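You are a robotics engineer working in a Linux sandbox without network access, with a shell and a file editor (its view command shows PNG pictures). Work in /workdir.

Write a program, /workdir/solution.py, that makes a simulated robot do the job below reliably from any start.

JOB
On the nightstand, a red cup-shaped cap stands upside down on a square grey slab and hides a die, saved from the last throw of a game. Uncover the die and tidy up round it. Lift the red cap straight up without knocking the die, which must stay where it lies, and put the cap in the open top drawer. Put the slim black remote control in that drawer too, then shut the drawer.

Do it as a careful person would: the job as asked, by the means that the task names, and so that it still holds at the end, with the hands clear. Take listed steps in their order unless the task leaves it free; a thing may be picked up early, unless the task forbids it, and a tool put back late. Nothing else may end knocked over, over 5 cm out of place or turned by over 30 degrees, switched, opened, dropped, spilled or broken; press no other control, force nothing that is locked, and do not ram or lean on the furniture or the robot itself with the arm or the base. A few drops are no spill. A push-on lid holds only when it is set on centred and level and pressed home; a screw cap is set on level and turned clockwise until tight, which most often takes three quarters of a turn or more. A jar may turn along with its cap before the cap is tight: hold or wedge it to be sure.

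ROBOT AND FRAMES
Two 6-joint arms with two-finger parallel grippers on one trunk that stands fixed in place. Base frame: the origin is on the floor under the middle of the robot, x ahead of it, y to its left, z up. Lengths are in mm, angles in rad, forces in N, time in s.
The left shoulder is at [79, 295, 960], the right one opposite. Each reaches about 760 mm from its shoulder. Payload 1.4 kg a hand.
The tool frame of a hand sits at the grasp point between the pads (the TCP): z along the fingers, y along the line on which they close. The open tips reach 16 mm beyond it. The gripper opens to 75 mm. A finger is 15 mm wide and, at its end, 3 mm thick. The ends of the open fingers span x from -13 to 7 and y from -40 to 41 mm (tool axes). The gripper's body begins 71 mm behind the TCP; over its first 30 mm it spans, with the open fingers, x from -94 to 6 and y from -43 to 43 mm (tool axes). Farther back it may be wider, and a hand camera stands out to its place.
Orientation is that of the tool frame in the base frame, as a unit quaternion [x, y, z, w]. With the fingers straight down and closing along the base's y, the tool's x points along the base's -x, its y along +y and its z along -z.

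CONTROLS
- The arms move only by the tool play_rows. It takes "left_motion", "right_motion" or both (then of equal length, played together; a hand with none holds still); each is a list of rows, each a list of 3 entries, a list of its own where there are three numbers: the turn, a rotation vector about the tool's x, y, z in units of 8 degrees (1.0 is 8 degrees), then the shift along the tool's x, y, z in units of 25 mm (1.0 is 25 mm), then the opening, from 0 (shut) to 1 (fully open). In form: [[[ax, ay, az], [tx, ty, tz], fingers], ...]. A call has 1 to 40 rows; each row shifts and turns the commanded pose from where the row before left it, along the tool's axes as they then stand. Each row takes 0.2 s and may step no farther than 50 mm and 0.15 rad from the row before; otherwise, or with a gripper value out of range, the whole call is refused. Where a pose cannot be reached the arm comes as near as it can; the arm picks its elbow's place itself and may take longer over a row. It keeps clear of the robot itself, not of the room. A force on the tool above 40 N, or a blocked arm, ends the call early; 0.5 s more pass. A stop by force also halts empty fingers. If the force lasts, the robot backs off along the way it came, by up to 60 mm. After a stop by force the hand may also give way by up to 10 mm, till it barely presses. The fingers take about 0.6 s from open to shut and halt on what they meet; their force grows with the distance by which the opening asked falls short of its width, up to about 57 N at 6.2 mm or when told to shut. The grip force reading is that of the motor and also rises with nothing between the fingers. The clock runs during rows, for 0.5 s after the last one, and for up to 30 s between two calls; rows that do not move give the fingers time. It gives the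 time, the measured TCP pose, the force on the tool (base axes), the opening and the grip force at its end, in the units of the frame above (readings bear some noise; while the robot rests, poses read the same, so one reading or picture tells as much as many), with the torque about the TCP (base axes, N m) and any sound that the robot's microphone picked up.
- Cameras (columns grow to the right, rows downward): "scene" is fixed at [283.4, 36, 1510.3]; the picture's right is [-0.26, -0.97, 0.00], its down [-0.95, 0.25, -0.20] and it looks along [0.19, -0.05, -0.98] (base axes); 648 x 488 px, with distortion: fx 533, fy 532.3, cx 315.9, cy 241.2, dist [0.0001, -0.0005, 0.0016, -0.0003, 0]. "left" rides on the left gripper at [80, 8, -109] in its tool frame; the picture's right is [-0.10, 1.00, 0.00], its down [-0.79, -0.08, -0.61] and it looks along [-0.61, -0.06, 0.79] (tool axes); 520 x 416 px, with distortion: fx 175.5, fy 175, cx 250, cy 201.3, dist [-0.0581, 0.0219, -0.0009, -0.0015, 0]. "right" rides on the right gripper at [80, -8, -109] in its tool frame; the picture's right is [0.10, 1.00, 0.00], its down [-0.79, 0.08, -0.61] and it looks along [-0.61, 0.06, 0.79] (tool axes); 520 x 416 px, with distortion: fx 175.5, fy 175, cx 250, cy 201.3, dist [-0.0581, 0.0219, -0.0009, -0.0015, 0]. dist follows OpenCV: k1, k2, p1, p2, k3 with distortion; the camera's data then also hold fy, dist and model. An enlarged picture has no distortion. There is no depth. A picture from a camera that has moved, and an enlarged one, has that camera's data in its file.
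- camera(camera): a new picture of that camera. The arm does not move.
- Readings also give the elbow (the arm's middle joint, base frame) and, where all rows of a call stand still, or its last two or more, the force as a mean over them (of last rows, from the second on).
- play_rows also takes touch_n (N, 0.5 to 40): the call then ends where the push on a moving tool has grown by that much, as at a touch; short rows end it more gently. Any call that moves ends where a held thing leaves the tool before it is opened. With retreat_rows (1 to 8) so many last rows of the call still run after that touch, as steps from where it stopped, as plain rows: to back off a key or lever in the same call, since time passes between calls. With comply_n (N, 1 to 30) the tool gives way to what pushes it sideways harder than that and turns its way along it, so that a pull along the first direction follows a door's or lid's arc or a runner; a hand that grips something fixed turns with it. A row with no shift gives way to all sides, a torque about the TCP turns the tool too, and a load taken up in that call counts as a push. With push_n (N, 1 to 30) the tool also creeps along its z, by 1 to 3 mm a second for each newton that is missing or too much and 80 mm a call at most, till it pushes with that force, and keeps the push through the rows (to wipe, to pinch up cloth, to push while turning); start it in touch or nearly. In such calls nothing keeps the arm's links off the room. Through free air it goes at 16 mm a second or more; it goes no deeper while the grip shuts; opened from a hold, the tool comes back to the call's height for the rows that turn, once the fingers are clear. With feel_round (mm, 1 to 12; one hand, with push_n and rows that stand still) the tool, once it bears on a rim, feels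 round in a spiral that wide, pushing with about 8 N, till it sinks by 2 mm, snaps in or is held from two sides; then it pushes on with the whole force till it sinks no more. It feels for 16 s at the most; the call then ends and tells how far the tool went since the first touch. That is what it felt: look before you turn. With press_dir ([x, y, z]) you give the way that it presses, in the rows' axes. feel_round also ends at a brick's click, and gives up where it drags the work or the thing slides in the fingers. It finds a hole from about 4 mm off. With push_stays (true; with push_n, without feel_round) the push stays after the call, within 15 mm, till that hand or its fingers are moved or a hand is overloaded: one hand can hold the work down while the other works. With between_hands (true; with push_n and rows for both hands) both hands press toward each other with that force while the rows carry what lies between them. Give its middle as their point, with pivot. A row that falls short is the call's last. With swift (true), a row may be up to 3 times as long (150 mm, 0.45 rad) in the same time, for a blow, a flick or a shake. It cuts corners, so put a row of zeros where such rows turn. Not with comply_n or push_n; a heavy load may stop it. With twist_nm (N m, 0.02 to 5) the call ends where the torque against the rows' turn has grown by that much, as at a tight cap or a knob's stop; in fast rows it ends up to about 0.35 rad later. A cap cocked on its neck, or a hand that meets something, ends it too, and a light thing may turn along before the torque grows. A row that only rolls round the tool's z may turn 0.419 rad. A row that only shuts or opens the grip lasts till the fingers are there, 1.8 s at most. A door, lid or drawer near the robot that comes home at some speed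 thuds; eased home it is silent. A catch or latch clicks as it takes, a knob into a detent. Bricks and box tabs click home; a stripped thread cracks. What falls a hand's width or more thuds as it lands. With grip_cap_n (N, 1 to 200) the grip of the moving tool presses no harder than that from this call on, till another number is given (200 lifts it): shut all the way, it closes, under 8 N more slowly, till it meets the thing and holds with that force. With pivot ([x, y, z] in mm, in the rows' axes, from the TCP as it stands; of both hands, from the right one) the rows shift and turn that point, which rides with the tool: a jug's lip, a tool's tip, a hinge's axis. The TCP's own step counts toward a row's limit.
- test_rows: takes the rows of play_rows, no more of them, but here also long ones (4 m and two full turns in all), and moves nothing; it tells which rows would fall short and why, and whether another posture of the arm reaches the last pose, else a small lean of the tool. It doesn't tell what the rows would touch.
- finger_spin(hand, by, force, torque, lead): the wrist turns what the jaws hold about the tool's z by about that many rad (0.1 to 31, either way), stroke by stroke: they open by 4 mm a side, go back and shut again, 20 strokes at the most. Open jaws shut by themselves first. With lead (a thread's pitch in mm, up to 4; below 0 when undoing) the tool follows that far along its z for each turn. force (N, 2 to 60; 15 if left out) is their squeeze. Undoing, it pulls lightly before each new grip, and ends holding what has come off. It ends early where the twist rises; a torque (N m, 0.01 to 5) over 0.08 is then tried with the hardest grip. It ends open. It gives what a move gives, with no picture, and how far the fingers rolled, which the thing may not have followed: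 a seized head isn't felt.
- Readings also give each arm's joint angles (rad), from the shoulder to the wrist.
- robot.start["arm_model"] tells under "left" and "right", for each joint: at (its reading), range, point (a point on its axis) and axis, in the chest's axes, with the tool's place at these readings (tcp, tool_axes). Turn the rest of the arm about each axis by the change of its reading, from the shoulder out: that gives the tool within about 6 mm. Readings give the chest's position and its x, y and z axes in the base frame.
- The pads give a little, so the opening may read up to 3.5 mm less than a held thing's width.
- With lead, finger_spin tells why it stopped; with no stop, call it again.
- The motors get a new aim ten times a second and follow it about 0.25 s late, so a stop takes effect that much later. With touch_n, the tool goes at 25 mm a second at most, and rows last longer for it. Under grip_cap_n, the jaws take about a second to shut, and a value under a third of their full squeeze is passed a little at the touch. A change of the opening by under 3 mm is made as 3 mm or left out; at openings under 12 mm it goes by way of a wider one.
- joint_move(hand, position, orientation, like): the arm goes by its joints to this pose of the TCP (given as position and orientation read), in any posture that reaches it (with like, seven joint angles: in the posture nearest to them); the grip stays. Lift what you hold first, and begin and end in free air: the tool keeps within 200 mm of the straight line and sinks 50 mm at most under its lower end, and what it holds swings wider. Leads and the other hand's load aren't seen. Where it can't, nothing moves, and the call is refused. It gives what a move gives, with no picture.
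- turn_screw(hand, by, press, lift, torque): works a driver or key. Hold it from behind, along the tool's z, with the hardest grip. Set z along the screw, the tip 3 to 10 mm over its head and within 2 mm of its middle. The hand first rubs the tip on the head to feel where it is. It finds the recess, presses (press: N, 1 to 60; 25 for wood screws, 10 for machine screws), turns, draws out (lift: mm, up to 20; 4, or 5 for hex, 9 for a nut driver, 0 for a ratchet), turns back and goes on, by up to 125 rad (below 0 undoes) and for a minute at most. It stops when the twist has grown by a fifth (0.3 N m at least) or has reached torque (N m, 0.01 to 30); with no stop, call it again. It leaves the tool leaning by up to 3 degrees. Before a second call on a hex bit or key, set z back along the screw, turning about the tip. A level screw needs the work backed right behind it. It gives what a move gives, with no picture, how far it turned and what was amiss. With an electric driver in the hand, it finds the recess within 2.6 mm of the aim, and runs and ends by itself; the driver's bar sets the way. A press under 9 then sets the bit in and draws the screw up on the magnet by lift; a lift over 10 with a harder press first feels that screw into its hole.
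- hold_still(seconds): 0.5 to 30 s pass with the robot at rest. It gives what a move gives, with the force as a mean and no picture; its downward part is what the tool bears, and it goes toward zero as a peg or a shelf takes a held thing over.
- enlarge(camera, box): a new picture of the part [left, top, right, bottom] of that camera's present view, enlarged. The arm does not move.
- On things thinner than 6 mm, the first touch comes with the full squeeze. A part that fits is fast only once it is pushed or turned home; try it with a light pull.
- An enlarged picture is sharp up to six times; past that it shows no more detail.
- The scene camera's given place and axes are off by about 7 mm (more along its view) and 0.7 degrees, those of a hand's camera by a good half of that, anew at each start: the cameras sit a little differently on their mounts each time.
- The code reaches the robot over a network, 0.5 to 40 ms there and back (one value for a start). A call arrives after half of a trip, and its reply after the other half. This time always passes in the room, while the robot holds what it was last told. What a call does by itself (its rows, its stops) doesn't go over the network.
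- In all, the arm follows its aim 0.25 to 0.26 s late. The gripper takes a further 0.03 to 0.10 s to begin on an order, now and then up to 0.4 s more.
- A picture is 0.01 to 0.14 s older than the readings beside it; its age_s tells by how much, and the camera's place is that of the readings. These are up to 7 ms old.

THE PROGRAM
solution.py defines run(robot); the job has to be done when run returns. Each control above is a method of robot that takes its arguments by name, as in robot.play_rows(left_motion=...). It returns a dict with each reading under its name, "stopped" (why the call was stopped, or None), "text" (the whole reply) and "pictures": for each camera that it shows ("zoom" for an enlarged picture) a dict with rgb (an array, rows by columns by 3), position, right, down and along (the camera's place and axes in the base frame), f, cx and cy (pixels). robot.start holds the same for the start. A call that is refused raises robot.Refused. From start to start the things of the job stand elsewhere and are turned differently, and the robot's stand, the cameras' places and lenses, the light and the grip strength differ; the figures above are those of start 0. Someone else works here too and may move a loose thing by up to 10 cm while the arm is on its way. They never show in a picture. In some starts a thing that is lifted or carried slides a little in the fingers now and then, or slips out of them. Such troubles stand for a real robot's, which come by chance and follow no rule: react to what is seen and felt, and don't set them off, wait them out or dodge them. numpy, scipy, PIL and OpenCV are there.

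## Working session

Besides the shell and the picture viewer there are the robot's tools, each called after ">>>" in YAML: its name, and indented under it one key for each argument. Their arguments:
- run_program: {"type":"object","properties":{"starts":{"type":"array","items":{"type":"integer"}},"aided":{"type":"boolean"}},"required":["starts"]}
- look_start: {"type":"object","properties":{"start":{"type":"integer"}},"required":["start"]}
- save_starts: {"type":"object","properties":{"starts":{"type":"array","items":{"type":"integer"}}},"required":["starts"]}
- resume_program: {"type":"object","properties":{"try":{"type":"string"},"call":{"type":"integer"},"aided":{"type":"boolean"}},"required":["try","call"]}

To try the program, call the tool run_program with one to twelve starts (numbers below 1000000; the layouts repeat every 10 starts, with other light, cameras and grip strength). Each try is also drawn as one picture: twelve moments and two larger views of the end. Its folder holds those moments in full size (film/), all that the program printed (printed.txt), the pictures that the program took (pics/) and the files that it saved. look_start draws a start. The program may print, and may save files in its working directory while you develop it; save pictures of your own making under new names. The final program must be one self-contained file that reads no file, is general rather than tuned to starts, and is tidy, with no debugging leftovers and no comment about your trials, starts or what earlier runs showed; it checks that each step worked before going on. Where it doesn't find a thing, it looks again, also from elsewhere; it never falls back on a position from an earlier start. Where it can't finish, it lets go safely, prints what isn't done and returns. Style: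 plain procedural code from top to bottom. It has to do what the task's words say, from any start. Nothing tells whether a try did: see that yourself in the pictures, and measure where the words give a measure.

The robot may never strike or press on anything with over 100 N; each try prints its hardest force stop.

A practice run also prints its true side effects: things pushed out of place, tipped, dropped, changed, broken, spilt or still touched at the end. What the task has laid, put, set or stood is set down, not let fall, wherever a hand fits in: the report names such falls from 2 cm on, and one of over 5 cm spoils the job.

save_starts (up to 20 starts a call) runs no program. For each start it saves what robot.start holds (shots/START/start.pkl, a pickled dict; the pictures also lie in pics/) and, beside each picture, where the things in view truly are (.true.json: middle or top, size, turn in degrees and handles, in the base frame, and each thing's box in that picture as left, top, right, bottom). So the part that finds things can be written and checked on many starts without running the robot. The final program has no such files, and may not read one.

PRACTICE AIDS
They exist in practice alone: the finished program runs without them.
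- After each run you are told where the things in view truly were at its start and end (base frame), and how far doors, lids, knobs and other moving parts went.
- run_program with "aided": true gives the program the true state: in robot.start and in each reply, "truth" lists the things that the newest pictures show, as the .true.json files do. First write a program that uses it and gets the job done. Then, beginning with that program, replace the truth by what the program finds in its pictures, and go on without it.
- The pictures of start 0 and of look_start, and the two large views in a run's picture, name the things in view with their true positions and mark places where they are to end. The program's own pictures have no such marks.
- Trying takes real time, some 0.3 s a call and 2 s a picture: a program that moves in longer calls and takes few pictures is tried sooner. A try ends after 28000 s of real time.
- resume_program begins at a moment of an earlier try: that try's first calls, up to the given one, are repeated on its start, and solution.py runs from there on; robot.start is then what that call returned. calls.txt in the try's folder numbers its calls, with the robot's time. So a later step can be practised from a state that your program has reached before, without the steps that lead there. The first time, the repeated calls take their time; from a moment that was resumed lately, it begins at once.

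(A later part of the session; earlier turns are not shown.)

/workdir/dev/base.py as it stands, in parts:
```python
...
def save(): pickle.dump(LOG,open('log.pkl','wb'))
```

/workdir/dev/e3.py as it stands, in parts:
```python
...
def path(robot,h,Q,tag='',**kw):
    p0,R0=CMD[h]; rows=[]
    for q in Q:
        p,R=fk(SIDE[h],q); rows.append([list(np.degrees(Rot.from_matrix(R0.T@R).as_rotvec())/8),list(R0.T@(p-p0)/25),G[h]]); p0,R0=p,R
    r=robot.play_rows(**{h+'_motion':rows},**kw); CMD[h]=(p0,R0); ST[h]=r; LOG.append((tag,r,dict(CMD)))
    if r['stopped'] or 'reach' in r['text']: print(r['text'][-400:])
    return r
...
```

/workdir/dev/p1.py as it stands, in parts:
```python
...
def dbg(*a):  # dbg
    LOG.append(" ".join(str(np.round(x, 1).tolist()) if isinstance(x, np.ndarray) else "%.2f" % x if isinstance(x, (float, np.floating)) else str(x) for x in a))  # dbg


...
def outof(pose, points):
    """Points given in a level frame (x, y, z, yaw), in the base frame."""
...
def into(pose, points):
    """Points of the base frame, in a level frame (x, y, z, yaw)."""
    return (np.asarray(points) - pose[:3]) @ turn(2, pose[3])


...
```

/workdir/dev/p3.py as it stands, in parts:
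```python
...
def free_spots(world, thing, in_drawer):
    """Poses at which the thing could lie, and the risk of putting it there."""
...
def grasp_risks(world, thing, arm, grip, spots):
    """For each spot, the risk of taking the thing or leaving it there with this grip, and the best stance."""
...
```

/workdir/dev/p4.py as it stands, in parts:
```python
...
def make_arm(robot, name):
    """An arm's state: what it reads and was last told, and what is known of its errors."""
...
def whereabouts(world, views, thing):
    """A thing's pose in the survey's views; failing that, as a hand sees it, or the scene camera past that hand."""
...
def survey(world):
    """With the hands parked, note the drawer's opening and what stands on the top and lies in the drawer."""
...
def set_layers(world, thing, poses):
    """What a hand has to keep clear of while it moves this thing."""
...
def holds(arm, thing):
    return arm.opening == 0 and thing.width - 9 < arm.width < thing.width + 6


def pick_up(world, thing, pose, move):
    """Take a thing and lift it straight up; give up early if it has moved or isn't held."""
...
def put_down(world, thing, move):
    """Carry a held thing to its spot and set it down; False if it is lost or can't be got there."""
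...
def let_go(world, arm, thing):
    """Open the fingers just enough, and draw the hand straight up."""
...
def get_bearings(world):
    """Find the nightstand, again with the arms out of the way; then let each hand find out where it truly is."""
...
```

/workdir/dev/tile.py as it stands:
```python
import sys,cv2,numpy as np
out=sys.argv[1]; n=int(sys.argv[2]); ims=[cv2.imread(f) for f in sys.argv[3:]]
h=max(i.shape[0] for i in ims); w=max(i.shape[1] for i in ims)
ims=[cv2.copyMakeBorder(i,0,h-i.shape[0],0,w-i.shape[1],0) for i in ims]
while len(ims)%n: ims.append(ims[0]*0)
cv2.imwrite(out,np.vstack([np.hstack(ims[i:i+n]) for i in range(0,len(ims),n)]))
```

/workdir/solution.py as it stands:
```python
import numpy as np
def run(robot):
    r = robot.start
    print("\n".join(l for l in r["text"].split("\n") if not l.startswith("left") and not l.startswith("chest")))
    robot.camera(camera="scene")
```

```bash
cd /workdir; cat > dev/pairs.py <<'EOF'
import sys,glob,os,re
from PIL import Image, ImageDraw
ims=[]
for d in sys.argv[1:]:
    fs=sorted(f for f in glob.glob(d+'/pics/*.png') if re.search(r'_(left|right|zoom)\.png',f))
    grp=[];cur=[]
    for f in fs:
        if 'zoom' in f:
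            if len(cur)>=4: grp.append(cur)
            cur=[]
        else: cur.append(f)
    for g in grp:
        for f in g[2:4]:
            im=Image.open(f).convert('RGB').crop((195,140,305,260)).resize((264,288),Image.BICUBIC)
            ImageDraw.Draw(im).text((2,2),d[5:]+' '+os.path.basename(f)[:5],fill=(255,255,0)); ims.append(im)
n=6; W=Image.new('RGB',(264*n,288*((len(ims)+n-1)//n)))
for k,im in enumerate(ims): W.paste(im,(264*(k%n),288*(k//n)))
W.save('/tmp/a.png')
EOF
python3 dev/pairs.py runs/011_start19 runs/013_start20 runs/013_start18
```

```text
(no output)
```

View /tmp/a.png

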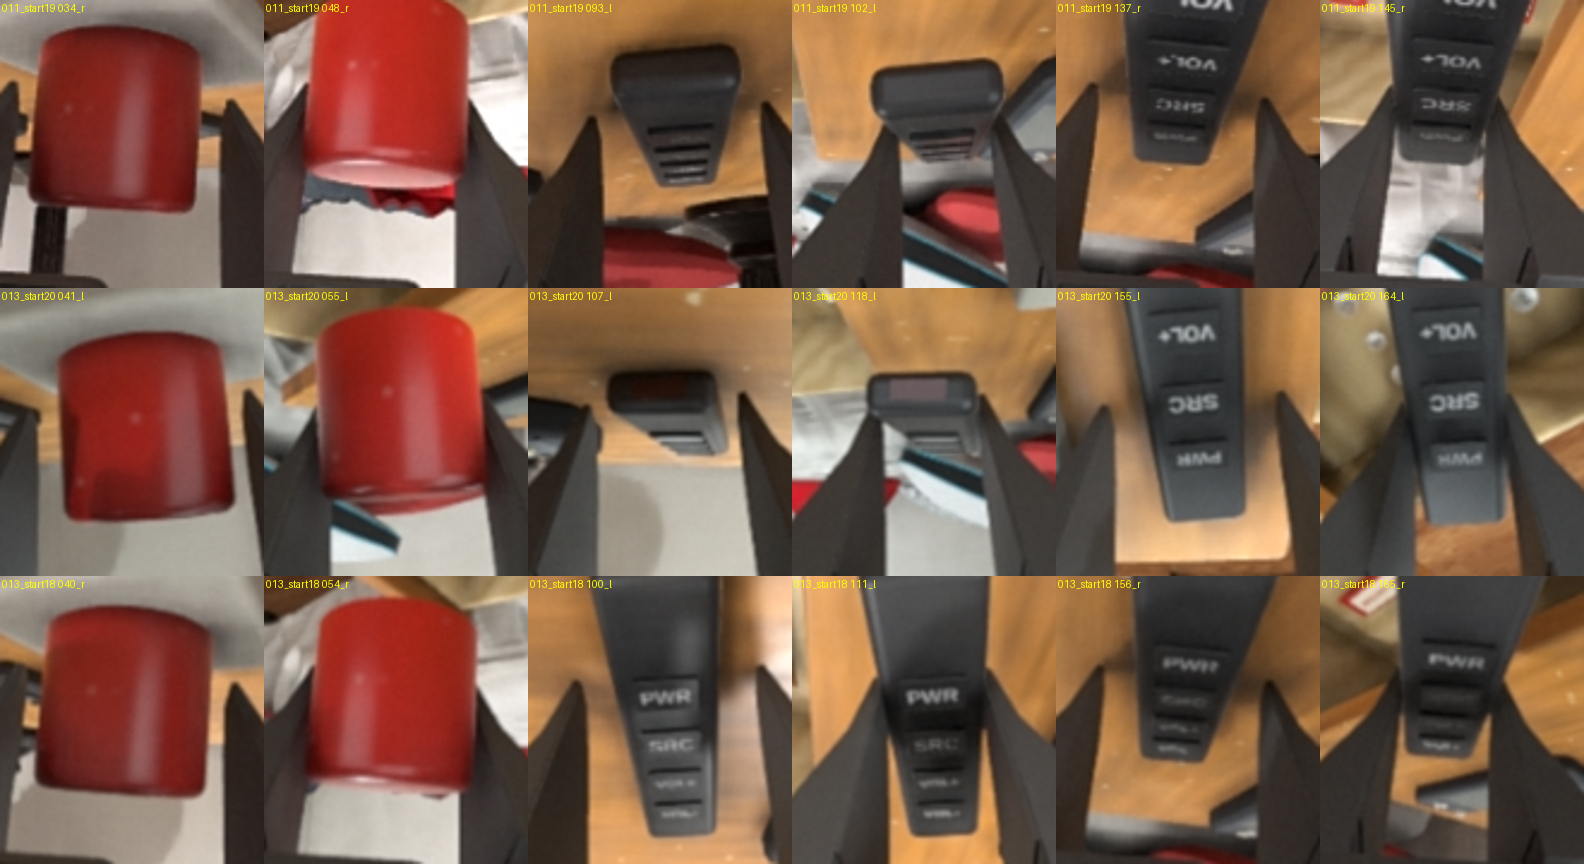

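```bash
cd /workdir; python3 dev/pairs.py runs/013_start14 runs/011_start14 runs/010_start17 runs/013_start17 runs/011_start13
```

```text
(no output)
```

View /tmp/a.png

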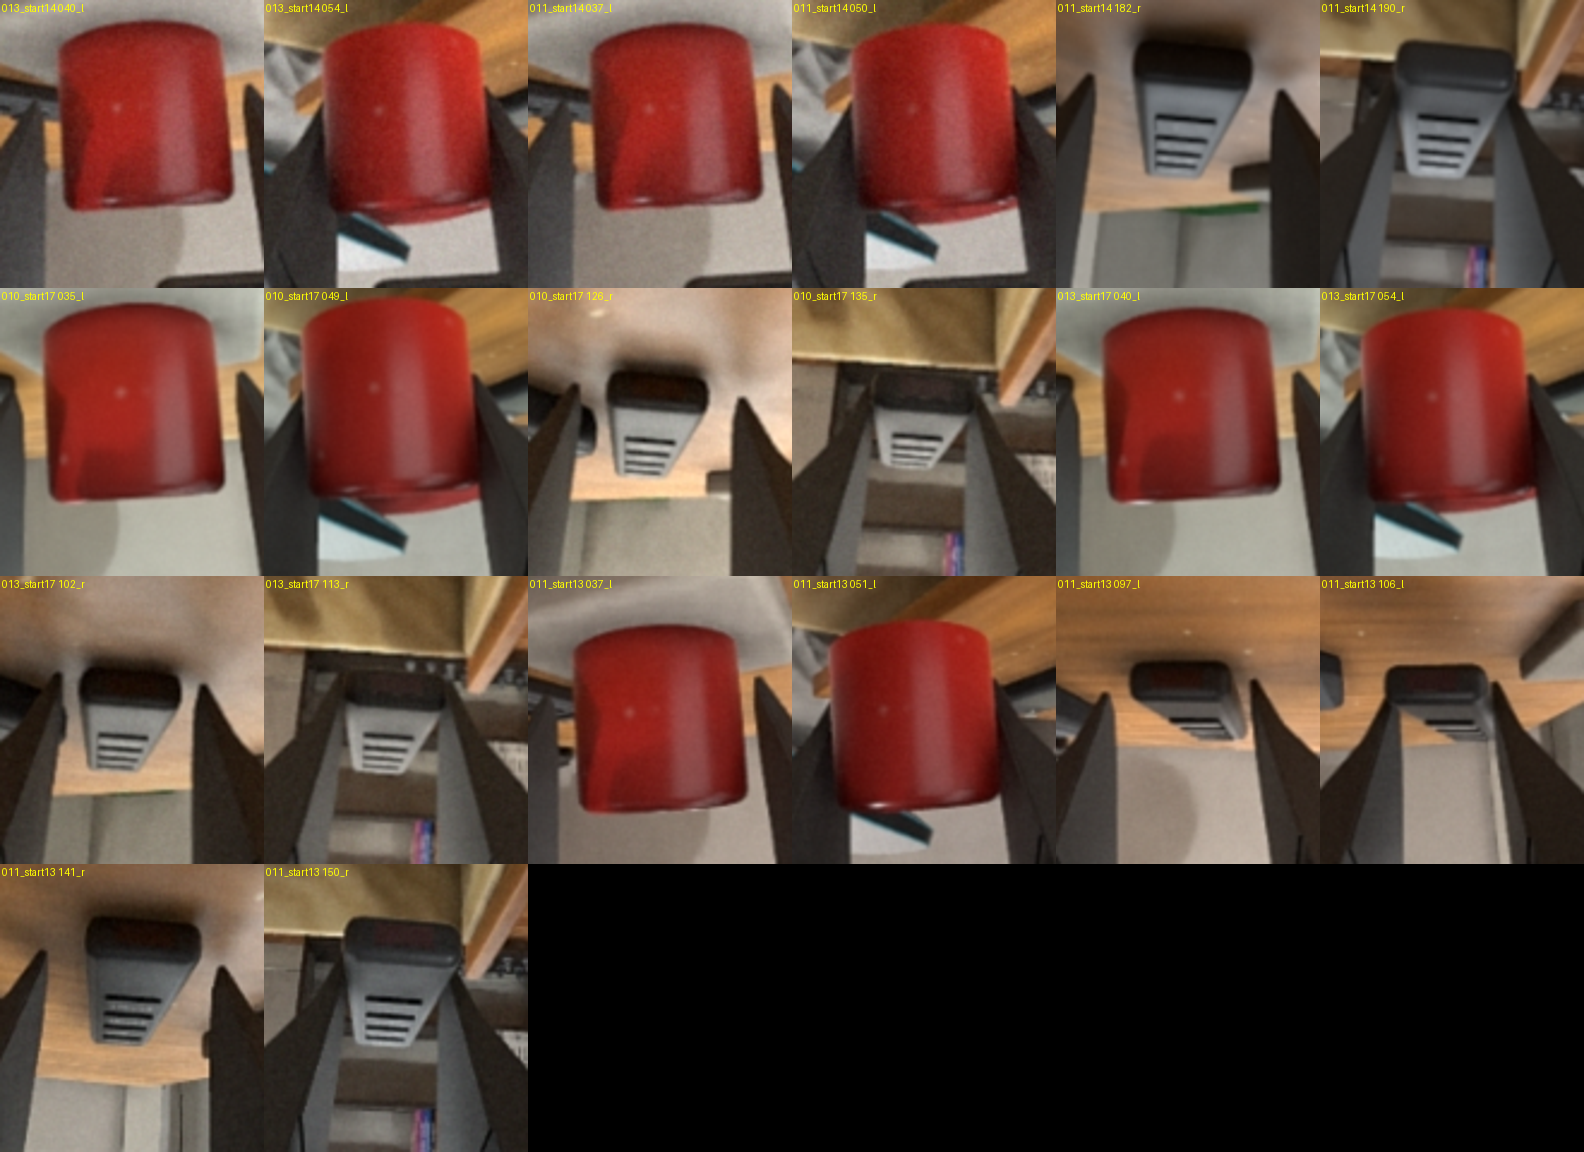

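```bash
cd /workdir; cat dev/p[1-4].py > solution.py; cat >> solution.py <<'EOF'


def run(robot):
    world = SimpleNamespace(robot=robot, arms=[make_arm(robot, name) for name in SIDES], layers=[], slab=None, barred=[])
    poses = {}
    try:
        get_bearings(world)
        arm = world.arms[1]
        views = survey(world)
        poses["cap"] = whereabouts(world, views, CAP)
        home = np.r_[outof(world.stand, [60, -60, TOP]), np.radians(75)]
        k = 0; placed = False
        while k < 24:
            views = survey(world)
            pose = poses["remote"] = whereabouts(world, views, REMOTE)
            if pose[2] < TOP: break
            set_layers(world, REMOTE, poses)
            placed = np.linalg.norm(pose[:2] - home[:2]) < 30
            d, sq = [(0, 40), (45, 40), (45, 200)][k % 3] if placed else (45, 200)
            REMOTE.squeeze = sq
            grip = np.array([d, np.radians(37 if placed else 44)])
            risks, st = grasp_risks(world, REMOTE, arm, grip, np.array([pose, home]))
            move = SimpleNamespace(arm=arm, grip=grip, goal=home, take=REMOTE.stances[st[0]], leave=REMOTE.stances[st[1]])
            n = len(LOG)
            pick_up(world, REMOTE, pose, move)
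            lifted = holds(arm, REMOTE)
            ok = lifted and put_down(world, REMOTE, move)
            low = [l for l in LOG[n:] if l.startswith("   lower")]
            print(k, d, sq, "risk", np.round(risks, 1), "lifted", lifted, "ok", ok, [l[:40] for l in LOG[n:] if l.startswith(("CUT", "gripped", "MISS"))], low[-1][:30] if low else "")
            let_go(world, arm, REMOTE)
            k += 1
    except (Unfinished, robot.Refused) as trouble:
        print("Not done:", trouble)
    finally:
        open("dbg.txt", "w").write("\n".join(LOG) + "\n")
EOF
```

```text
(no output)
```

>>> run_program:
  starts: [14]
  aided: true

```text
start 14: the program ran to its end; ended at 1415 s after 898 calls; force stops 0; side effects: remote was dropped, not set down; television remote was let fall 6 cm into its place; picture: runs/016_start14/film.png
truly, at the start (base frame, mm): lid middle [610.0, 140.0, 644.0], turned 90.0 degrees; top nightstand drawer compartment top [404.0, -37.0, 437.0], turned -90.0 degrees; television remote middle [638.0, 38.0, 607.0], turned -70.0 degrees; top nightstand drawer middle [405.0, -37.0, 469.0], slid to 270.0 (shut 0.0, open 330.0); plaster model base middle [610.0, 140.0, 609.0], turned 90.0 degrees; remote quieter button middle [601.0, 24.0, 616.0], slid to -0.0 (shut 0.0, open 2.0); handheld console power button middle [651.0, -51.0, 620.0], slid to -0.0 (shut 0.0, open 2.0); remote louder button middle [623.0, 32.0, 616.0], slid to -0.0 (shut 0.0, open 2.0); handheld console middle [671.0, -126.0, 611.0], turned 92.0 degrees; oat bar middle [406.0, -134.0, 445.0], turned -84.0 degrees; oat bar middle [324.0, -130.0, 445.0], turned -91.0 degrees; remote source button middle [645.0, 40.0, 616.0], slid to -0.0 (shut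 0.0, open 2.0); handheld console right thumb stick middle [689.0, -50.0, 623.0], turned to -0.0 degrees (shut 0.0, open 20.0); oat bar middle [482.0, -127.0, 445.0], turned -87.0 degrees; handheld console left thumb stick middle [694.0, -202.0, 623.0], turned to -0.0 degrees (shut 0.0, open 20.0); remote power button middle [666.0, 48.0, 616.0], slid to -0.0 (shut 0.0, open 2.0)
truly, at the end (base frame, mm): lid middle [610.0, 140.0, 644.0], turned 90.0 degrees; top nightstand drawer compartment top [404.0, -37.0, 437.0], turned -90.0 degrees; television remote middle [540.0, -99.0, 617.0], turned 160.0 degrees; top nightstand drawer middle [405.0, -37.0, 469.0], slid to 270.0 (shut 0.0, open 330.0); remote quieter button middle [519.0, -132.0, 617.0], slid to -0.0 (shut 0.0, open 2.0); remote louder button middle [527.0, -111.0, 617.0], slid to -0.0 (shut 0.0, open 2.0); remote source button middle [535.0, -89.0, 617.0], slid to -0.0 (shut 0.0, open 2.0); remote power button middle [543.0, -68.0, 617.0], slid to -0.0 (shut 0.0, open 2.0); handheld console middle [671.0, -126.0, 611.0], turned 92.0 degrees; handheld console power button middle [651.0, -51.0, 620.0], slid to -0.0 (shut 0.0, open 2.0); handheld console left thumb stick middle [694.0, -202.0, 623.0], turned to -0.0 degrees (shut 0.0, open 20.0); handheld console left stick base middle [694.0, -202.0, 618.0], turned to 0.0 degrees (shut 0.0, open 20.0); handheld console right thumb stick middle [689.0, -50.0, 623.0], turned to -0.0 degrees (shut 0.0, open 20.0); oat bar middle [482.0, -127.0, 445.0], turned -87.0 degrees; oat bar middle [406.0, -134.0, 445.0], turned -84.0 degrees; plaster model base middle [610.0, 140.0, 609.0], turned 90.0 degrees
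truly, parts that move: top nightstand drawer slides from 0 (shut) to 330 (open) mm: 270 at the start, 270 to 270 on the way, 270 at the end; remote quieter button slides from 0 (shut) to 2 (open) mm: -0 at the start, -0 to -0 on the way, -0 at the end; handheld console power button slides from 0 (shut) to 2 (open) mm: -0 at the start, -0 to -0 on the way, -0 at the end; remote louder button slides from 0 (shut) to 2 (open) mm: -0 at the start, -0 to -0 on the way, -0 at the end; remote source button slides from 0 (shut) to 2 (open) mm: -0 at the start, -0 to -0 on the way, -0 at the end; handheld console right thumb stick turns from 0 (shut) to 20 (open) degrees: -0 at the start, -0 to -0 on the way, -0 at the end; handheld console left thumb stick turns from 0 (shut) to 20 (open) degrees: -0 at the start, -0 to -0 on the way, -0 at the end; remote power button slides from 0 (shut) to 2 (open) mm: -0 at the start, -0 to -0 on the way, -0 at the end
0 45 200 risk [0.2 0.3] lifted True ok True ['gripped 33.20 [4.1, 3.4, 0.4]']    lower [3.3, 1.6, 4.2] held 
1 45 40 risk [0.1 0.1] lifted True ok True ['gripped 33.50 [2.8, 2.2, -1.5]']    lower [0.4, 2.0, 0.0] held 
2 45 200 risk [0.1 0.1] lifted True ok True ['gripped 33.20 [0.8, 0.4, -1.8]']    lower [5.1, 2.7, -0.4] held
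3 0 40 risk [0. 0.] lifted True ok True ['gripped 33.50 [2.4, 0.6, -1.1]']    lower [2.0, 1.0, -0.8] held
4 45 40 risk [0.1 0.1] lifted True ok True ['gripped 33.50 [1.4, 2.0, -1.9]']    lower [1.2, 1.0, -0.3] held
5 45 200 risk [0.1 0.1] lifted True ok True ['gripped 33.50 [2.6, 1.7, -1.6]']    lower [4.6, -0.3, -0.0] hel
6 0 40 risk [0. 0.] lifted True ok True ['gripped 33.50 [-0.2, 1.8, -1.8]']    lower [2.8, 1.5, -0.1] held
7 45 40 risk [0.1 0.1] lifted True ok True ['gripped 33.50 [3.6, 0.6, -2.0]']    lower [3.2, 1.2, 0.8] held 
8 45 200 risk [0.1 0.1] lifted True ok True ['gripped 33.20 [0.9, 0.7, -1.9]']    lower [3.4, 1.8, 0.2] held 
9 0 40 risk [0. 0.] lifted True ok True ['gripped 33.50 [4.1, 1.6, -0.4]']    lower [1.6, 2.4, -1.6] held
10 45 40 risk [0.1 0.1] lifted True ok True ['gripped 33.50 [4.3, 0.2, -1.3]']    lower [0.3, 1.7, -0.4] held
11 45 200 risk [0.1 0.1] lifted True ok True ['gripped 33.50 [1.4, 0.6, -2.4]']    lower [4.0, 2.7, 0.6] held 
12 0 40 risk [0. 0.] lifted True ok True ['gripped 33.50 [1.8, 2.0, -2.1]']    lower [2.8, 2.8, 0.8] held 
13 45 40 risk [0.1 0.1] lifted True ok True ['gripped 33.50 [1.9, 0.0, -2.0]']    lower [1.9, 0.2, 0.0] held 
14 45 200 risk [0.1 0.1] lifted False ok False ['gripped 33.50 [3.8, -0.1, -1.4]', 'CUT 955.00 stopped in row 4 (right hand)']    lower [1.2, 0.1, -2.0] held
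15 0 40 risk [0. 0.] lifted True ok True ['gripped 33.50 [6.5, -0.2, -0.6]']    lower [3.2, 2.6, -0.4] held
16 45 40 risk [0.1 0.1] lifted True ok True ['gripped 33.50 [4.6, 2.3, -0.6]']    lower [1.7, 0.3, -0.7] held
17 45 200 risk [0.1 0.1] lifted True ok True ['gripped 33.20 [0.4, 0.7, -2.6]']    lower [2.0, 1.9, 0.1] held 
18 0 40 risk [0. 0.] lifted True ok False ['gripped 33.50 [3.2, 1.1, -1.4]', 'CUT 1195.50 stopped in row 1 (right hand']    lower [-0.5, 0.9, -2.5] hel
19 45 40 risk [0.1 0.1] lifted False ok False [] 
20 45 200 risk [0.1 0.1] lifted False ok False [] 
21 0 40 risk [0. 0.] lifted False ok False [] 
22 45 40 risk [0.1 0.1] lifted False ok False [] 
23 45 200 risk [0.1 0.1] lifted False ok False []
```

```bash
cd /workdir; grep -n "CUT" runs/016_start14/dbg.txt; n=$(grep -n "CUT 1195" runs/016_start14/dbg.txt | cut -d: -f1); sed -n "$((n-8)),$((n+22))p" runs/016_start14/dbg.txt | cut -c1-130; m=$(grep -n "CUT 955" runs/016_start14/dbg.txt | cut -d: -f1); sed -n "$((m-4)),$((m+1))p" runs/016_start14/dbg.txt | cut -c1-130; ls runs/016_start14/pics/*.png | tail -6;  python3 dev/tile.py /tmp/a.png 3 $(ls runs/016_start14/pics/*.png | tail -3)
```

```text
455:CUT 955.00 stopped in row 4 (right hand): the held thing left the tool; the commanded pose is now the measured one 
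568:CUT 1195.50 stopped in row 1 (right hand): the held thing left the tool; the commanded pose is now the measured one 
find remote [64.8, -60.2, 600.0] yaw 75.63 score 0.80
   moved by [1.2, 0.9] 0.06
gripped 33.50 [3.2, 1.1, -1.4]
   lift [-0.5, -1.4, 1.4] 33.50
   lift [-1.7, -0.6, 7.9] 33.50
   lift [-2.3, -0.8, 13.6] 33.50
   lift [-3.5, -0.9, 27.2] 33.50
travel right path 0 room 20
CUT 1195.50 stopped in row 1 (right hand): the held thing left the tool; the commanded pose is now the measured one 
travel right path 0 room 20
slab [139.7, 178.7, 600.0] 0.89
survey opening 271.00
find remote [64.7, -60.4, 600.0] yaw 69.46 score 0.48
travel left path 0 room 20
mount left [-1.8, 1.6, 6.0] 0.55
look left (147, 163) surprise [1.6, -0.2, -1.7] [-0.0, -0.2, 0.1] shift [-13.5, 1.5, 1.9] offs [-0.2, -0.2, -0.0, -0.4, -2.3, 0.4]
find remote [73.9, -69.4, 600.0] yaw 71.04 score 0.61
travel left path 0 room 20
travel right path 0 room 20
look right (57, 61) surprise [0.6, -0.3, 1.3] [0.1, -0.0, -0.1] shift [-16.1, 1.6, 1.1] offs [0.2, -0.1, 0.0, -2.0, 0.5, 0.2]
travel right path 0 room 20
slab [139.6, 178.8, 600.0] 0.89
survey opening 271.00
find remote [65.3, -61.0, 600.0] yaw 70.00 score 0.50
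travel left path 0 room 20
mount left [-1.8, 1.6, 6.0] 0.54
look left (153, 171) surprise [0.1, 0.6, -0.4] [-0.0, 0.0, 0.1] shift [-13.3, 1.9, 1.7] offs [-0.2, -0.2, 0.0, -0.3, -2.2, 0.3]
find remote [73.8, -69.5, 600.0] yaw 71.99 score 0.62
travel left path 0 room 20
travel right path 0 room 20
look right (55, 63) surprise [-0.2, 0.3, -0.2] [-0.1, -0.1, -0.1] shift [-16.6, 2.1, 0.5] offs [0.1, -0.1, 0.0, -2.0, 0.6, 0.2]
gripped 33.50 [3.8, -0.1, -1.4]
   lift [-1.3, 0.7, 0.9] 33.50
   lift [0.6, -1.4, 8.8] 33.50
   lift [-1.9, -0.5, 15.1] 33.50
CUT 955.00 stopped in row 4 (right hand): the held thing left the tool; the commanded pose is now the measured one 
travel right path 0 room 20
runs/016_start14/pics/936_right.png
runs/016_start14/pics/944_zoom.png
runs/016_start14/pics/945_zoom.png
runs/016_start14/pics/947_zoom.png
runs/016_start14/pics/948_left.png
runs/016_start14/pics/953_right.png
```

View /tmp/a.png

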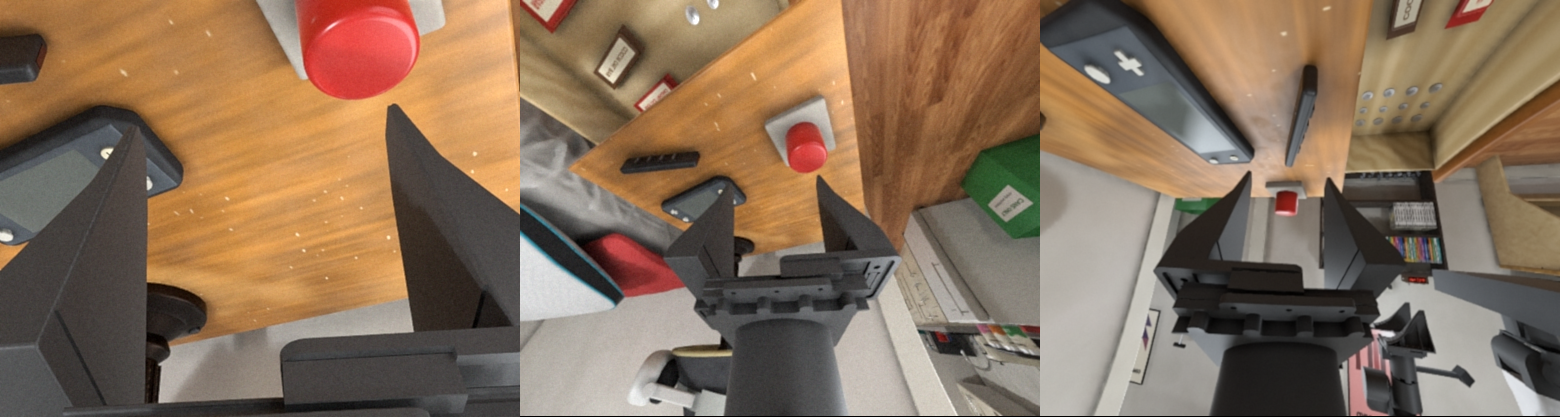

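```bash
cd /workdir; for d in runs/00[5-9]_* runs/01[0-3]_*; do [ -f $d/dbg.txt ] || continue; python3 - $d <<'EOF'
import sys,re
L=open(sys.argv[1]+'/dbg.txt').read().split('\n'); n=int(sys.argv[1].split('start')[1])
r=[];c=[]
for l in L:
    if l.startswith('plan remote'): break
    m=re.match(r'find (\w+) \[([-\d.]+), ([-\d.]+), ([-\d.]+)\] yaw ([\d.]+)',l)
    if m:
        p=(round(float(m[2])),round(float(m[3])))
        t=r if m[1]=='remote' else c
        if m[1]=='cap' and m[4]!='618.0': continue
        if not t or abs(t[-1][0]-p[0])+abs(t[-1][1]-p[1])>6: t.append(p)
print(n%10,sys.argv[1][5:],'remote',r,'cap',c)
EOF
done | sort; cat dev/t9.py
```

```text
0 011_start20 remote [(186, 74)] cap [(134, 192), (137, 196)]
0 013_start20 remote [(189, 60)] cap [(140, 180)]
1 009_start11 remote [(246, 105)] cap []
2 009_start12 remote [(174, 93)] cap []
2 010_start22 remote [(177, 92)] cap [(140, 176), (148, 175)]
3 011_start13 remote [(212, 80)] cap [(138, 186)]
4 011_start14 remote [(167, 75)] cap [(138, 178)]
4 013_start14 remote [(167, 75)] cap [(138, 177)]
5 009_start15 remote [(298, 86)] cap []
5 010_start25 remote [(296, 85)] cap [(137, 177)]
6 007_start6 remote [(237, 131)] cap [(140, 177)]
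6 008_start6 remote [] cap []
7 010_start17 remote [(160, 43)] cap [(136, 178)]
7 013_start17 remote [(160, 43)] cap [(136, 178)]
8 011_start18 remote [(265, 59), (-143, -83), (265, 59), (-143, -83)] cap [(142, 174), (148, 171)]
8 013_start18 remote [(265, 59)] cap [(141, 174), (147, 172)]
9 011_start19 remote [(305, 74)] cap [(140, 174), (144, 169)]
exec(open('p1.py').read()+open('p2.py').read()+open('p3.py').read())
import sys,time
from t1 import sview,truth,frame
def setup(s):
    v=sview(s,True); st=find_nightstand(v)[0]; T=truth(s); o,yaw=frame(T)
    w=SimpleNamespace(stand=st,opening=270,barred=[],arms=[SimpleNamespace(name=n,side=k,offsets=np.zeros(6),shift=np.zeros(3)) for n,k in SIDES.items()])
    print(s,'opening',find_opening(v,st))
    top=things_on_top(w,sview(s)); pk,co=things_in_drawer(w,v)
    w.stand=np.r_[o,0,yaw]; cap=np.r_[T['lid']['centre'][:2],618,0]; rem=np.r_[T['television remote']['centre'][:2],600,np.radians(T['television remote']['yaw']+90)]
    return w,v,st,top,pk,co,cap,rem
if __name__=='__main__':
  for s in map(int,sys.argv[1:]):
    w,v,st,top,pk,co,cap,rem=setup(s); t=time.time()
    w.coins=make_layer(co,FLOOR); base=[make_layer(pk,FLOOR+18)]
    w.layers=base+[make_layer(top&~footprint(w,REMOTE,rem,8),TOP+20)]
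    g,c,_=plan_routes(w,REMOTE,rem)
    w.layers=base+[make_layer(top&~footprint(w,CAP,cap,30),TOP+20)]
    while cap[2]>500: cap=plan_move(w,CAP,cap,(g,c)).goal
    w.layers=base+[make_layer(top&~footprint(w,REMOTE,rem,8),TOP+20),make_layer(footprint(w,CAP,cap,0),FLOOR+52)]
    while rem[2]>500: rem=plan_move(w,REMOTE,rem,None).goal
    t1=time.time()
    while w.opening>0:
        k=plan_stroke(w); dbg('stroke',k.arm.name,k.opening,'to',k.stop,'uvz',into(w.stand,k.place),'z',turn(2,-w.stand[3])@k.axes[:,2]*10,'y',turn(2,-w.stand[3])@k.axes[:,1]*10,'room',k.room,'cost',k.cost); w.opening=k.stop
    print('\n'.join(LOG),'%.1fs %.1fs'%(t1-t,time.time()-t1)); LOG.clear()
```

```bash
cd /workdir; cat dev/p[1-4].py > solution.py; cat >> solution.py <<'EOF'


def run(robot):
    world = SimpleNamespace(robot=robot, arms=[make_arm(robot, name) for name in SIDES], layers=[], slab=None, barred=[])
    poses = {}
    try:
        get_bearings(world)
        C = abs(np.degrees(world.stand[3])) > 60
        for thing, count in ((CAP, 6 if C else 16), (REMOTE, 15 if C else 0)):
          k = 0; mv = None
          while k < count:
            views = survey(world)
            poses["cap"] = whereabouts(world, views, CAP)
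            poses["remote"] = whereabouts(world, views, REMOTE)
            pose = poses[thing.name]
            if pose[2] < TOP: break
            set_layers(world, thing, poses)
            grips = [thing.grips[:], thing.grips[(thing.grips[:, 0] == (0 if thing.round else [0, 45, 56][k % 3])) & (thing.grips[:, 1] > 0.4)]][k > 0]
            spots, lying = free_spots(world, thing, False)
            lying = lying + 3 * (np.abs(into(world.stand, spots[:, :3])[:, :2] - [80, 0]) > [45, 150]).any(1)
            best = None
            for arm, grip in itertools.product(world.arms, grips):
                risks, st = grasp_risks(world, thing, arm, grip, np.vstack([pose, spots]))
                c = risks[0] + risks[1:] + lying; j = c.argmin()
                if best is None or c[j] < best[0]: best = (c[j], SimpleNamespace(arm=arm, grip=grip, goal=spots[j], take=thing.stances[st[0]], leave=thing.stances[st[1 + j]]))
            move = best[1]; arm = move.arm
            if not np.isfinite(best[0]): print(k, "no plan"); k += 1; continue
            n = len(LOG)
            pick_up(world, thing, pose, move)
            lifted = holds(arm, thing)
            ok = lifted and put_down(world, thing, move)
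            low = [l for l in LOG[n:] if l.startswith("   lower")]
            print(thing.name[:3], k, arm.name[0], move.grip[0], round(np.degrees(move.grip[1])), int(lifted), int(ok), [l[:30] for l in LOG[n:] if l.startswith(("CUT", "gripped", "MISS"))], low[-1].split("]")[0].split()[-1] if low else "")
            let_go(world, arm, thing)
            k += 1
    except (Unfinished, robot.Refused) as trouble:
        print("Not done:", trouble)
    finally:
        open("dbg.txt", "w").write("\n".join(LOG) + "\n")
EOF
```

```text
(no output)
```

>>> run_program:
  starts: [14,19]
  aided: true

```text
start 14: the program ran to its end; ended at 938 s after 659 calls; force stops 0; side effects: none; picture: runs/017_start14/film.png
truly, at the start (base frame, mm): lid middle [610.0, 140.0, 644.0], turned 90.0 degrees; top nightstand drawer compartment top [404.0, -37.0, 437.0], turned -90.0 degrees; television remote middle [638.0, 38.0, 607.0], turned -70.0 degrees; top nightstand drawer middle [405.0, -37.0, 469.0], slid to 270.0 (shut 0.0, open 330.0); plaster model base middle [610.0, 140.0, 609.0], turned 90.0 degrees; remote quieter button middle [601.0, 24.0, 616.0], slid to -0.0 (shut 0.0, open 2.0); handheld console power button middle [651.0, -51.0, 620.0], slid to -0.0 (shut 0.0, open 2.0); remote louder button middle [623.0, 32.0, 616.0], slid to -0.0 (shut 0.0, open 2.0); handheld console middle [671.0, -126.0, 611.0], turned 92.0 degrees; oat bar middle [406.0, -134.0, 445.0], turned -84.0 degrees; oat bar middle [324.0, -130.0, 445.0], turned -91.0 degrees; remote source button middle [645.0, 40.0, 616.0], slid to -0.0 (shut 0.0, open 2.0); handheld console right thumb stick middle [689.0, -50.0, 623.0], turned to -0.0 degrees (shut 0.0, open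 20.0); oat bar middle [482.0, -127.0, 445.0], turned -87.0 degrees; handheld console left thumb stick middle [694.0, -202.0, 623.0], turned to -0.0 degrees (shut 0.0, open 20.0); remote power button middle [666.0, 48.0, 616.0], slid to -0.0 (shut 0.0, open 2.0)
truly, at the end (base frame, mm): lid middle [544.0, -135.0, 626.0], turned 31.0 degrees; top nightstand drawer compartment top [404.0, -37.0, 437.0], turned -90.0 degrees; television remote middle [638.0, 38.0, 607.0], turned -70.0 degrees; top nightstand drawer middle [405.0, -37.0, 469.0], slid to 270.0 (shut 0.0, open 330.0); die middle [623.0, 139.0, 626.0], turned 91.0 degrees; handheld console middle [671.0, -126.0, 611.0], turned 92.0 degrees; handheld console power button middle [651.0, -51.0, 620.0], slid to -0.0 (shut 0.0, open 2.0); handheld console left thumb stick middle [694.0, -202.0, 623.0], turned to -0.0 degrees (shut 0.0, open 20.0); handheld console right thumb stick middle [689.0, -50.0, 623.0], turned to -0.0 degrees (shut 0.0, open 20.0); remote quieter button middle [601.0, 24.0, 616.0], slid to -0.0 (shut 0.0, open 2.0); remote louder button middle [623.0, 32.0, 616.0], slid to -0.0 (shut 0.0, open 2.0); remote source button middle [645.0, 40.0, 616.0], slid to -0.0 (shut 0.0, open 2.0); remote power button middle [666.0, 48.0, 616.0], slid to -0.0 (shut 0.0, open 2.0); oat bar middle [482.0, -127.0, 445.0], turned -87.0 degrees; oat bar middle [406.0, -134.0, 445.0], turned -84.0 degrees; plaster model base middle [624.0, 139.0, 609.0], turned 91.0 degrees
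truly, parts that move: top nightstand drawer slides from 0 (shut) to 330 (open) mm: 270 at the start, 270 to 270 on the way, 270 at the end; remote quieter button slides from 0 (shut) to 2 (open) mm: -0 at the start, -0 to -0 on the way, -0 at the end; handheld console power button slides from 0 (shut) to 2 (open) mm: -0 at the start, -0 to -0 on the way, -0 at the end; remote louder button slides from 0 (shut) to 2 (open) mm: -0 at the start, -0 to -0 on the way, -0 at the end; remote source button slides from 0 (shut) to 2 (open) mm: -0 at the start, -0 to -0 on the way, -0 at the end; handheld console right thumb stick turns from 0 (shut) to 20 (open) degrees: -0 at the start, -0 to -0 on the way, -0 at the end; handheld console left thumb stick turns from 0 (shut) to 20 (open) degrees: -0 at the start, -0 to -0 on the way, -0 at the end; remote power button slides from 0 (shut) to 2 (open) mm: -0 at the start, -0 to -0 on the way, -0 at the end
cap 0 l 0.0 31 1 1 ['gripped 54.00 [2.8, -2.1, 5.1]'] -1.9
cap 1 l 0.0 38 0 0 ['MISS [8.9, -1.9, 7.4]'] 
cap 2 l 0.0 38 0 0 ['CUT 172.40 stopped in row 1 (l', 'gripped 11.60 [22.8, 6.0, 13.1'] 
cap 3 l 0.0 38 1 1 ['gripped 49.10 [8.6, 2.7, 4.7]'] -0.7
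cap 4 r 0.0 24 1 1 ['gripped 54.30 [-1.3, -0.1, -1.'] -1.7
cap 5 r 0.0 24 1 1 ['gripped 54.30 [-1.0, -0.0, 0.3'] -1.4
cap 6 r 0.0 24 1 1 ['gripped 54.00 [-0.8, -0.1, 1.7'] -1.4
cap 7 r 0.0 24 1 1 ['gripped 54.00 [-1.7, -1.4, 1.2'] -2.8
cap 8 r 0.0 24 1 1 ['gripped 54.00 [1.6, -0.1, 3.4]'] -1.2
cap 9 r 0.0 24 1 1 ['gripped 54.00 [-2.0, -0.3, -3.'] -0.3
cap 10 r 0.0 24 1 1 ['gripped 53.70 [0.5, 0.5, 0.6]'] 1.7
cap 11 r 0.0 24 1 1 ['gripped 53.70 [-0.8, 1.1, 0.8]'] 0.7
cap 12 r 0.0 24 1 1 ['gripped 53.70 [1.7, -0.1, 1.6]'] 3.0
cap 13 r 0.0 24 1 1 ['gripped 53.50 [-0.1, 0.4, 1.0]'] -1.7
cap 14 r 0.0 24 1 1 ['gripped 53.70 [1.0, 0.8, 0.8]'] 10.2
cap 15 r 0.0 24 1 1 ['gripped 53.50 [-0.2, 0.8, 1.4]'] -0.8

start 19: the program ran to its end; ended at 1119 s after 750 calls; force stops 0; side effects: none; picture: runs/017_start19/film.png
truly, at the start (base frame, mm): lid middle [410.0, 60.0, 644.0], turned 180.0 degrees; top nightstand drawer compartment top [587.0, -146.0, 437.0], turned 0.0 degrees; television remote middle [507.0, 223.0, 607.0], turned -73.0 degrees; top nightstand drawer middle [587.0, -146.0, 469.0], slid to 270.0 (shut 0.0, open 330.0); plaster model base middle [410.0, 60.0, 609.0], turned 180.0 degrees; remote quieter button middle [470.0, 211.0, 616.0], slid to -0.0 (shut 0.0, open 2.0); remote louder button middle [492.0, 218.0, 616.0], slid to -0.0 (shut 0.0, open 2.0); remote source button middle [514.0, 225.0, 616.0], slid to -0.0 (shut 0.0, open 2.0); remote power button middle [536.0, 232.0, 616.0], slid to -0.0 (shut 0.0, open 2.0); handheld console right thumb stick middle [600.0, 139.0, 623.0], turned to -0.0 degrees (shut 0.0, open 20.0); handheld console power button middle [601.0, 101.0, 620.0], slid to -0.0 (shut 0.0, open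 2.0); handheld console middle [676.0, 121.0, 611.0], turned -178.0 degrees; handheld console left thumb stick middle [752.0, 144.0, 623.0], turned to -0.0 degrees (shut 0.0, open 20.0)
truly, at the end (base frame, mm): lid middle [540.0, 18.0, 626.0], turned 174.0 degrees; top nightstand drawer compartment top [587.0, -146.0, 437.0], turned 0.0 degrees; television remote middle [687.0, -9.0, 607.0], turned -76.0 degrees; top nightstand drawer middle [587.0, -146.0, 469.0], slid to 270.0 (shut 0.0, open 330.0); die middle [410.0, 60.0, 626.0], turned 180.0 degrees; remote quieter button middle [649.0, -19.0, 616.0], slid to -0.0 (shut 0.0, open 2.0); remote louder button middle [672.0, -13.0, 616.0], slid to -0.0 (shut 0.0, open 2.0); remote source button middle [694.0, -8.0, 616.0], slid to -0.0 (shut 0.0, open 2.0); remote power button middle [716.0, -2.0, 616.0], slid to -0.0 (shut 0.0, open 2.0); handheld console power button middle [601.0, 101.0, 620.0], slid to -0.0 (shut 0.0, open 2.0); handheld console middle [676.0, 121.0, 611.0], turned -178.0 degrees; handheld console right thumb stick middle [600.0, 139.0, 623.0], turned to -0.0 degrees (shut 0.0, open 20.0); handheld console right stick base middle [600.0, 139.0, 618.0], turned to 0.0 degrees (shut 0.0, open 20.0); handheld console left thumb stick middle [752.0, 144.0, 623.0], turned to -0.0 degrees (shut 0.0, open 20.0); plaster model base middle [410.0, 60.0, 609.0], turned 180.0 degrees; oat bar middle [677.0, -69.0, 445.0], turned 3.0 degrees
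truly, parts that move: top nightstand drawer slides from 0 (shut) to 330 (open) mm: 270 at the start, 270 to 270 on the way, 270 at the end; remote quieter button slides from 0 (shut) to 2 (open) mm: -0 at the start, -0 to -0 on the way, -0 at the end; remote louder button slides from 0 (shut) to 2 (open) mm: -0 at the start, -0 to -0 on the way, -0 at the end; remote source button slides from 0 (shut) to 2 (open) mm: -0 at the start, -0 to -0 on the way, -0 at the end; remote power button slides from 0 (shut) to 2 (open) mm: -0 at the start, -0 to -0 on the way, -0 at the end; handheld console right thumb stick turns from 0 (shut) to 20 (open) degrees: -0 at the start, -0 to -0 on the way, -0 at the end; handheld console power button slides from 0 (shut) to 2 (open) mm: -0 at the start, -0 to -0 on the way, -0 at the end; handheld console left thumb stick turns from 0 (shut) to 20 (open) degrees: -0 at the start, -0 to -0 on the way, -0 at the end
cap 0 l 0.0 31 1 1 ['gripped 53.60 [0.8, 0.8, 0.8]'] -2.9
cap 1 r 0.0 31 1 1 ['gripped 53.60 [-1.0, 0.6, -0.0'] -3.1
cap 2 r 0.0 31 1 1 ['gripped 53.60 [5.8, 2.2, 5.8]'] -3.1
cap 3 r 0.0 31 1 1 ['gripped 52.70 [0.7, 1.9, 3.5]'] -1.9
cap 4 r 0.0 31 1 1 ['gripped 53.40 [3.0, 1.7, 4.8]'] -2.7
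cap 5 r 0.0 31 1 1 ['gripped 53.60 [-1.0, 0.9, 1.6]'] -1.5
rem 0 l 0.0 20 0 0 ['gripped 33.40 [2.8, -1.1, 0.0]', 'CUT 454.20 stopped in row 3 (l'] 0.5
rem 1 l 45.0 29 1 1 ['gripped 33.40 [3.1, -1.3, 0.4]'] 0.6
rem 2 r 56.0 44 1 1 ['gripped 33.60 [2.7, 2.8, 1.3]'] -2.1
3 no plan
rem 4 r 45.0 44 1 1 ['gripped 33.40 [4.5, 1.1, -0.1]'] -0.9
rem 5 r 56.0 44 1 1 ['gripped 33.40 [2.1, 0.9, -0.9]'] 4.4
6 no plan
rem 7 r 45.0 44 1 1 ['gripped 33.40 [3.2, 1.5, 0.2]'] -1.2
rem 8 r 56.0 44 1 1 ['gripped 33.40 [2.2, 0.0, -1.6]'] 14.9
9 no plan
rem 10 r 45.0 44 1 1 ['gripped 33.40 [5.4, 1.4, -0.8]'] 1.3
rem 11 r 56.0 44 1 1 ['gripped 33.60 [4.4, 3.2, -0.8]'] 4.8
12 no plan
rem 13 r 45.0 44 1 1 ['gripped 33.40 [5.0, 1.0, -0.1]'] -3.3
rem 14 r 56.0 44 1 1 ['gripped 33.40 [3.1, 3.0, -2.3]'] -0.6
```

```bash
cd /workdir; sed -n 14,112p runs/017_start14/dbg.txt | grep -v "^travel.*20$\|survey\|find remote\|   lift" | cut -c1-170; ls runs/017_start14/pics/*left.png | sed -n 2,16p | xargs -n1 basename | tr '\n' ' '
```

```text
look right (178, 213) surprise [-8.5, 4.8, 1.0] [0.6, -2.2, -0.3] shift [-16.1, -0.4, -1.7] offs [0.3, -0.2, -0.1, -1.9, 0.7, 0.4]
find cap [143.4, 180.2, 600.0] yaw 0.00 score 0.92
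find cap [137.9, 177.5, 618.0] yaw 0.00 score 0.92
slab [139.7, 178.8, 600.0] 0.89
find cap [143.5, 180.2, 600.0] yaw 0.00 score 0.92
find cap [138.0, 177.5, 618.0] yaw 0.00 score 0.92
look left (107, 116) surprise [-2.2, 0.5, -1.3] [-0.2, -0.1, -0.0] shift [-16.8, 0.3, 3.4] offs [0.0, -0.1, 0.2, -0.6, -1.9, 0.6]
find cap [138.2, 177.4, 618.0] yaw 0.00 score 0.95
   moved by [0.2, -0.1] 0.00
look left (63, 72) surprise [-0.1, 0.8, -0.0] [-0.1, -0.2, 0.2] shift [-17.4, 0.7, 3.9] offs [0.1, -0.0, 0.2, -0.8, -2.0, 0.5]
find cap [137.2, 177.0, 618.0] yaw 0.00 score 0.95
   moved by [-1.0, -0.4] 0.00
settle [0.3, -0.8, 1.1] lead [-2.4, -22.0, -2.3, -0.4, 5.8, 1.5]
find cap [140.4, 176.4, 618.0] yaw 0.00 score 0.80
   moved by [3.2, -0.6] 0.00
gripped 54.00 [2.8, -2.1, 5.1]
look left (78, 83) surprise [0.4, -0.1, -0.3] [-0.1, 0.1, -0.2] shift [-16.3, 1.4, 3.0] offs [-0.0, -0.1, 0.2, -0.6, -1.9, 0.6]
settle [-0.2, -0.2, 1.0] lead [-2.6, -15.3, 3.8, -8.6, -6.7, -7.8]
   lower [2.6, -0.9, 16.1] held 4.35 F [-0.4, 0.5, 4.3]
   lower [1.0, 0.6, 13.7] held 0.00 F [-0.5, -0.4, 4.3]
   lower [0.1, -0.1, 12.5] held 2.76 F [-5.9, 1.7, 6.2]
   lower [-2.2, 0.8, 6.3] held 0.00 F [2.6, -2.0, 4.0]
   lower [-1.8, 0.5, 5.0] held 2.68 F [-7.7, 3.2, 8.3]
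   lower [1.1, -1.6, 1.1] held 0.00 F [-5.9, 2.1, 8.5]
   lower [1.5, 0.3, -0.4] held 2.54 F [-7.4, 2.3, 10.4]
   lower [2.8, 0.1, -1.9] held 5.06 F [-5.2, 1.8, 9.7]
   lower [2.6, -0.3, -1.9] held 9.06 F [-3.1, 1.4, 9.6]
slab [142.7, 179.7, 600.0] 0.89
find cap [63.1, 150.1, 600.0] yaw 0.00 score 0.57
look left (89, 97) surprise [-0.2, -0.6, 0.0] [-0.1, -0.3, -0.1] shift [-17.2, 1.3, 2.2] offs [-0.0, -0.2, 0.1, -0.7, -1.9, 0.7]
find cap [75.2, 148.2, 600.0] yaw 0.00 score 0.85
   moved by [12.1, -1.9] 0.00
look left (54, 58) surprise [-1.5, -2.1, 0.5] [0.1, 0.3, -0.1] shift [-17.1, -1.4, 4.6] offs [0.1, -0.0, 0.3, -0.7, -1.7, 0.8]
find cap [90.2, 148.1, 600.0] yaw 0.00 score 0.63
   moved by [14.9, -0.0] 0.00
settle [8.9, -1.9, 7.4] lead [13.2, 72.7, 34.2, 91.3, 43.8, -21.7]
MISS [8.9, -1.9, 7.4]
slab [141.9, 180.2, 600.0] 0.89
find cap [62.1, 150.7, 600.0] yaw 0.00 score 0.57
look left (82, 98) surprise [0.1, 1.4, -0.4] [0.0, -0.1, 0.1] shift [-16.7, 0.0, 3.4] offs [0.0, -0.2, 0.4, -0.7, -1.8, 0.7]
find cap [74.5, 149.1, 600.0] yaw 0.00 score 0.84
   moved by [12.4, -1.7] 0.00
look left (57, 64) surprise [0.0, -2.1, 0.1] [-0.2, -0.0, -0.2] shift [-17.2, -0.7, 3.1] offs [0.0, -0.1, 0.2, -0.6, -1.7, 0.7]
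find cap [86.6, 146.3, 600.0] yaw 0.00 score 0.66
   moved by [12.1, -2.8] 0.00
settle [8.8, -0.8, 7.4] lead [10.2, 73.7, 30.9, 74.0, 70.2, -26.0]
find cap [74.4, 153.1, 600.0] yaw 0.00 score 0.47
CUT 172.40 stopped in row 1 (left hand): the held thing left the tool; the commanded pose is now the measured one 
gripped 11.60 [22.8, 6.0, 13.1]
slab [142.7, 180.5, 600.0] 0.92
find cap [63.9, 151.8, 600.0] yaw 0.00 score 0.61
look left (87, 94) surprise [-0.4, 1.3, -0.1] [0.1, -0.1, 0.1] shift [-17.1, 0.6, 3.0] offs [-0.0, -0.2, 0.2, -0.6, -1.9, 0.7]
find cap [72.0, 145.7, 600.0] yaw 0.00 score 0.84
   moved by [8.1, -6.1] 0.00
look left (57, 60) surprise [0.9, 0.4, -0.2] [-0.1, 0.1, 0.1] shift [-16.3, 0.9, 2.9] offs [-0.0, -0.2, 0.2, -0.5, -1.8, 0.6]
find cap [83.7, 140.7, 600.0] yaw 0.00 score 0.70
   moved by [11.7, -5.0] 0.00
settle [5.1, -2.6, 5.9] lead [-1.1, 73.3, 10.3, 11.8, 73.7, -25.5]
find cap [69.9, 147.4, 600.0] yaw 0.00 score 0.53
   moved by [-13.8, 6.7] 0.00
gripped 49.10 [8.6, 2.7, 4.7]
look left (90, 104) surprise [1.1, 3.0, -0.8] [0.5, -0.3, 0.2] shift [-15.7, -0.3, 5.7] offs [0.2, 0.1, 0.5, -0.9, -2.0, 0.8]
settle [-1.0, 0.7, -1.5] lead [-3.2, 13.1, -15.4, 3.7, 2.3, 4.4]
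   lower [2.2, -0.1, 9.7] held 0.00 F [-10.6, 6.2, 5.6]
   lower [3.2, -3.5, 10.8] held 5.12 F [0.8, 0.1, 1.4]
   lower [-0.1, 1.9, 3.6] held 0.00 F [-8.5, 6.1, 4.9]
   lower [-0.4, -1.8, 0.7] held 0.00 F [-9.4, 7.6, 5.3]
013_left.png 028_left.png 031_left.png 038_left.png 052_left.png 081_left.png 085_left.png 106_left.png 110_left.png 119_left.png 133_left.png 138_left.png 147_left.png 159_left.png 
```

```bash
cd /workdir; python3 dev/tile.py /tmp/a.png 3 runs/017_start14/pics/052_left.png runs/017_start14/pics/081_left.png runs/017_start14/pics/085_left.png
```

```text
(no output)
```

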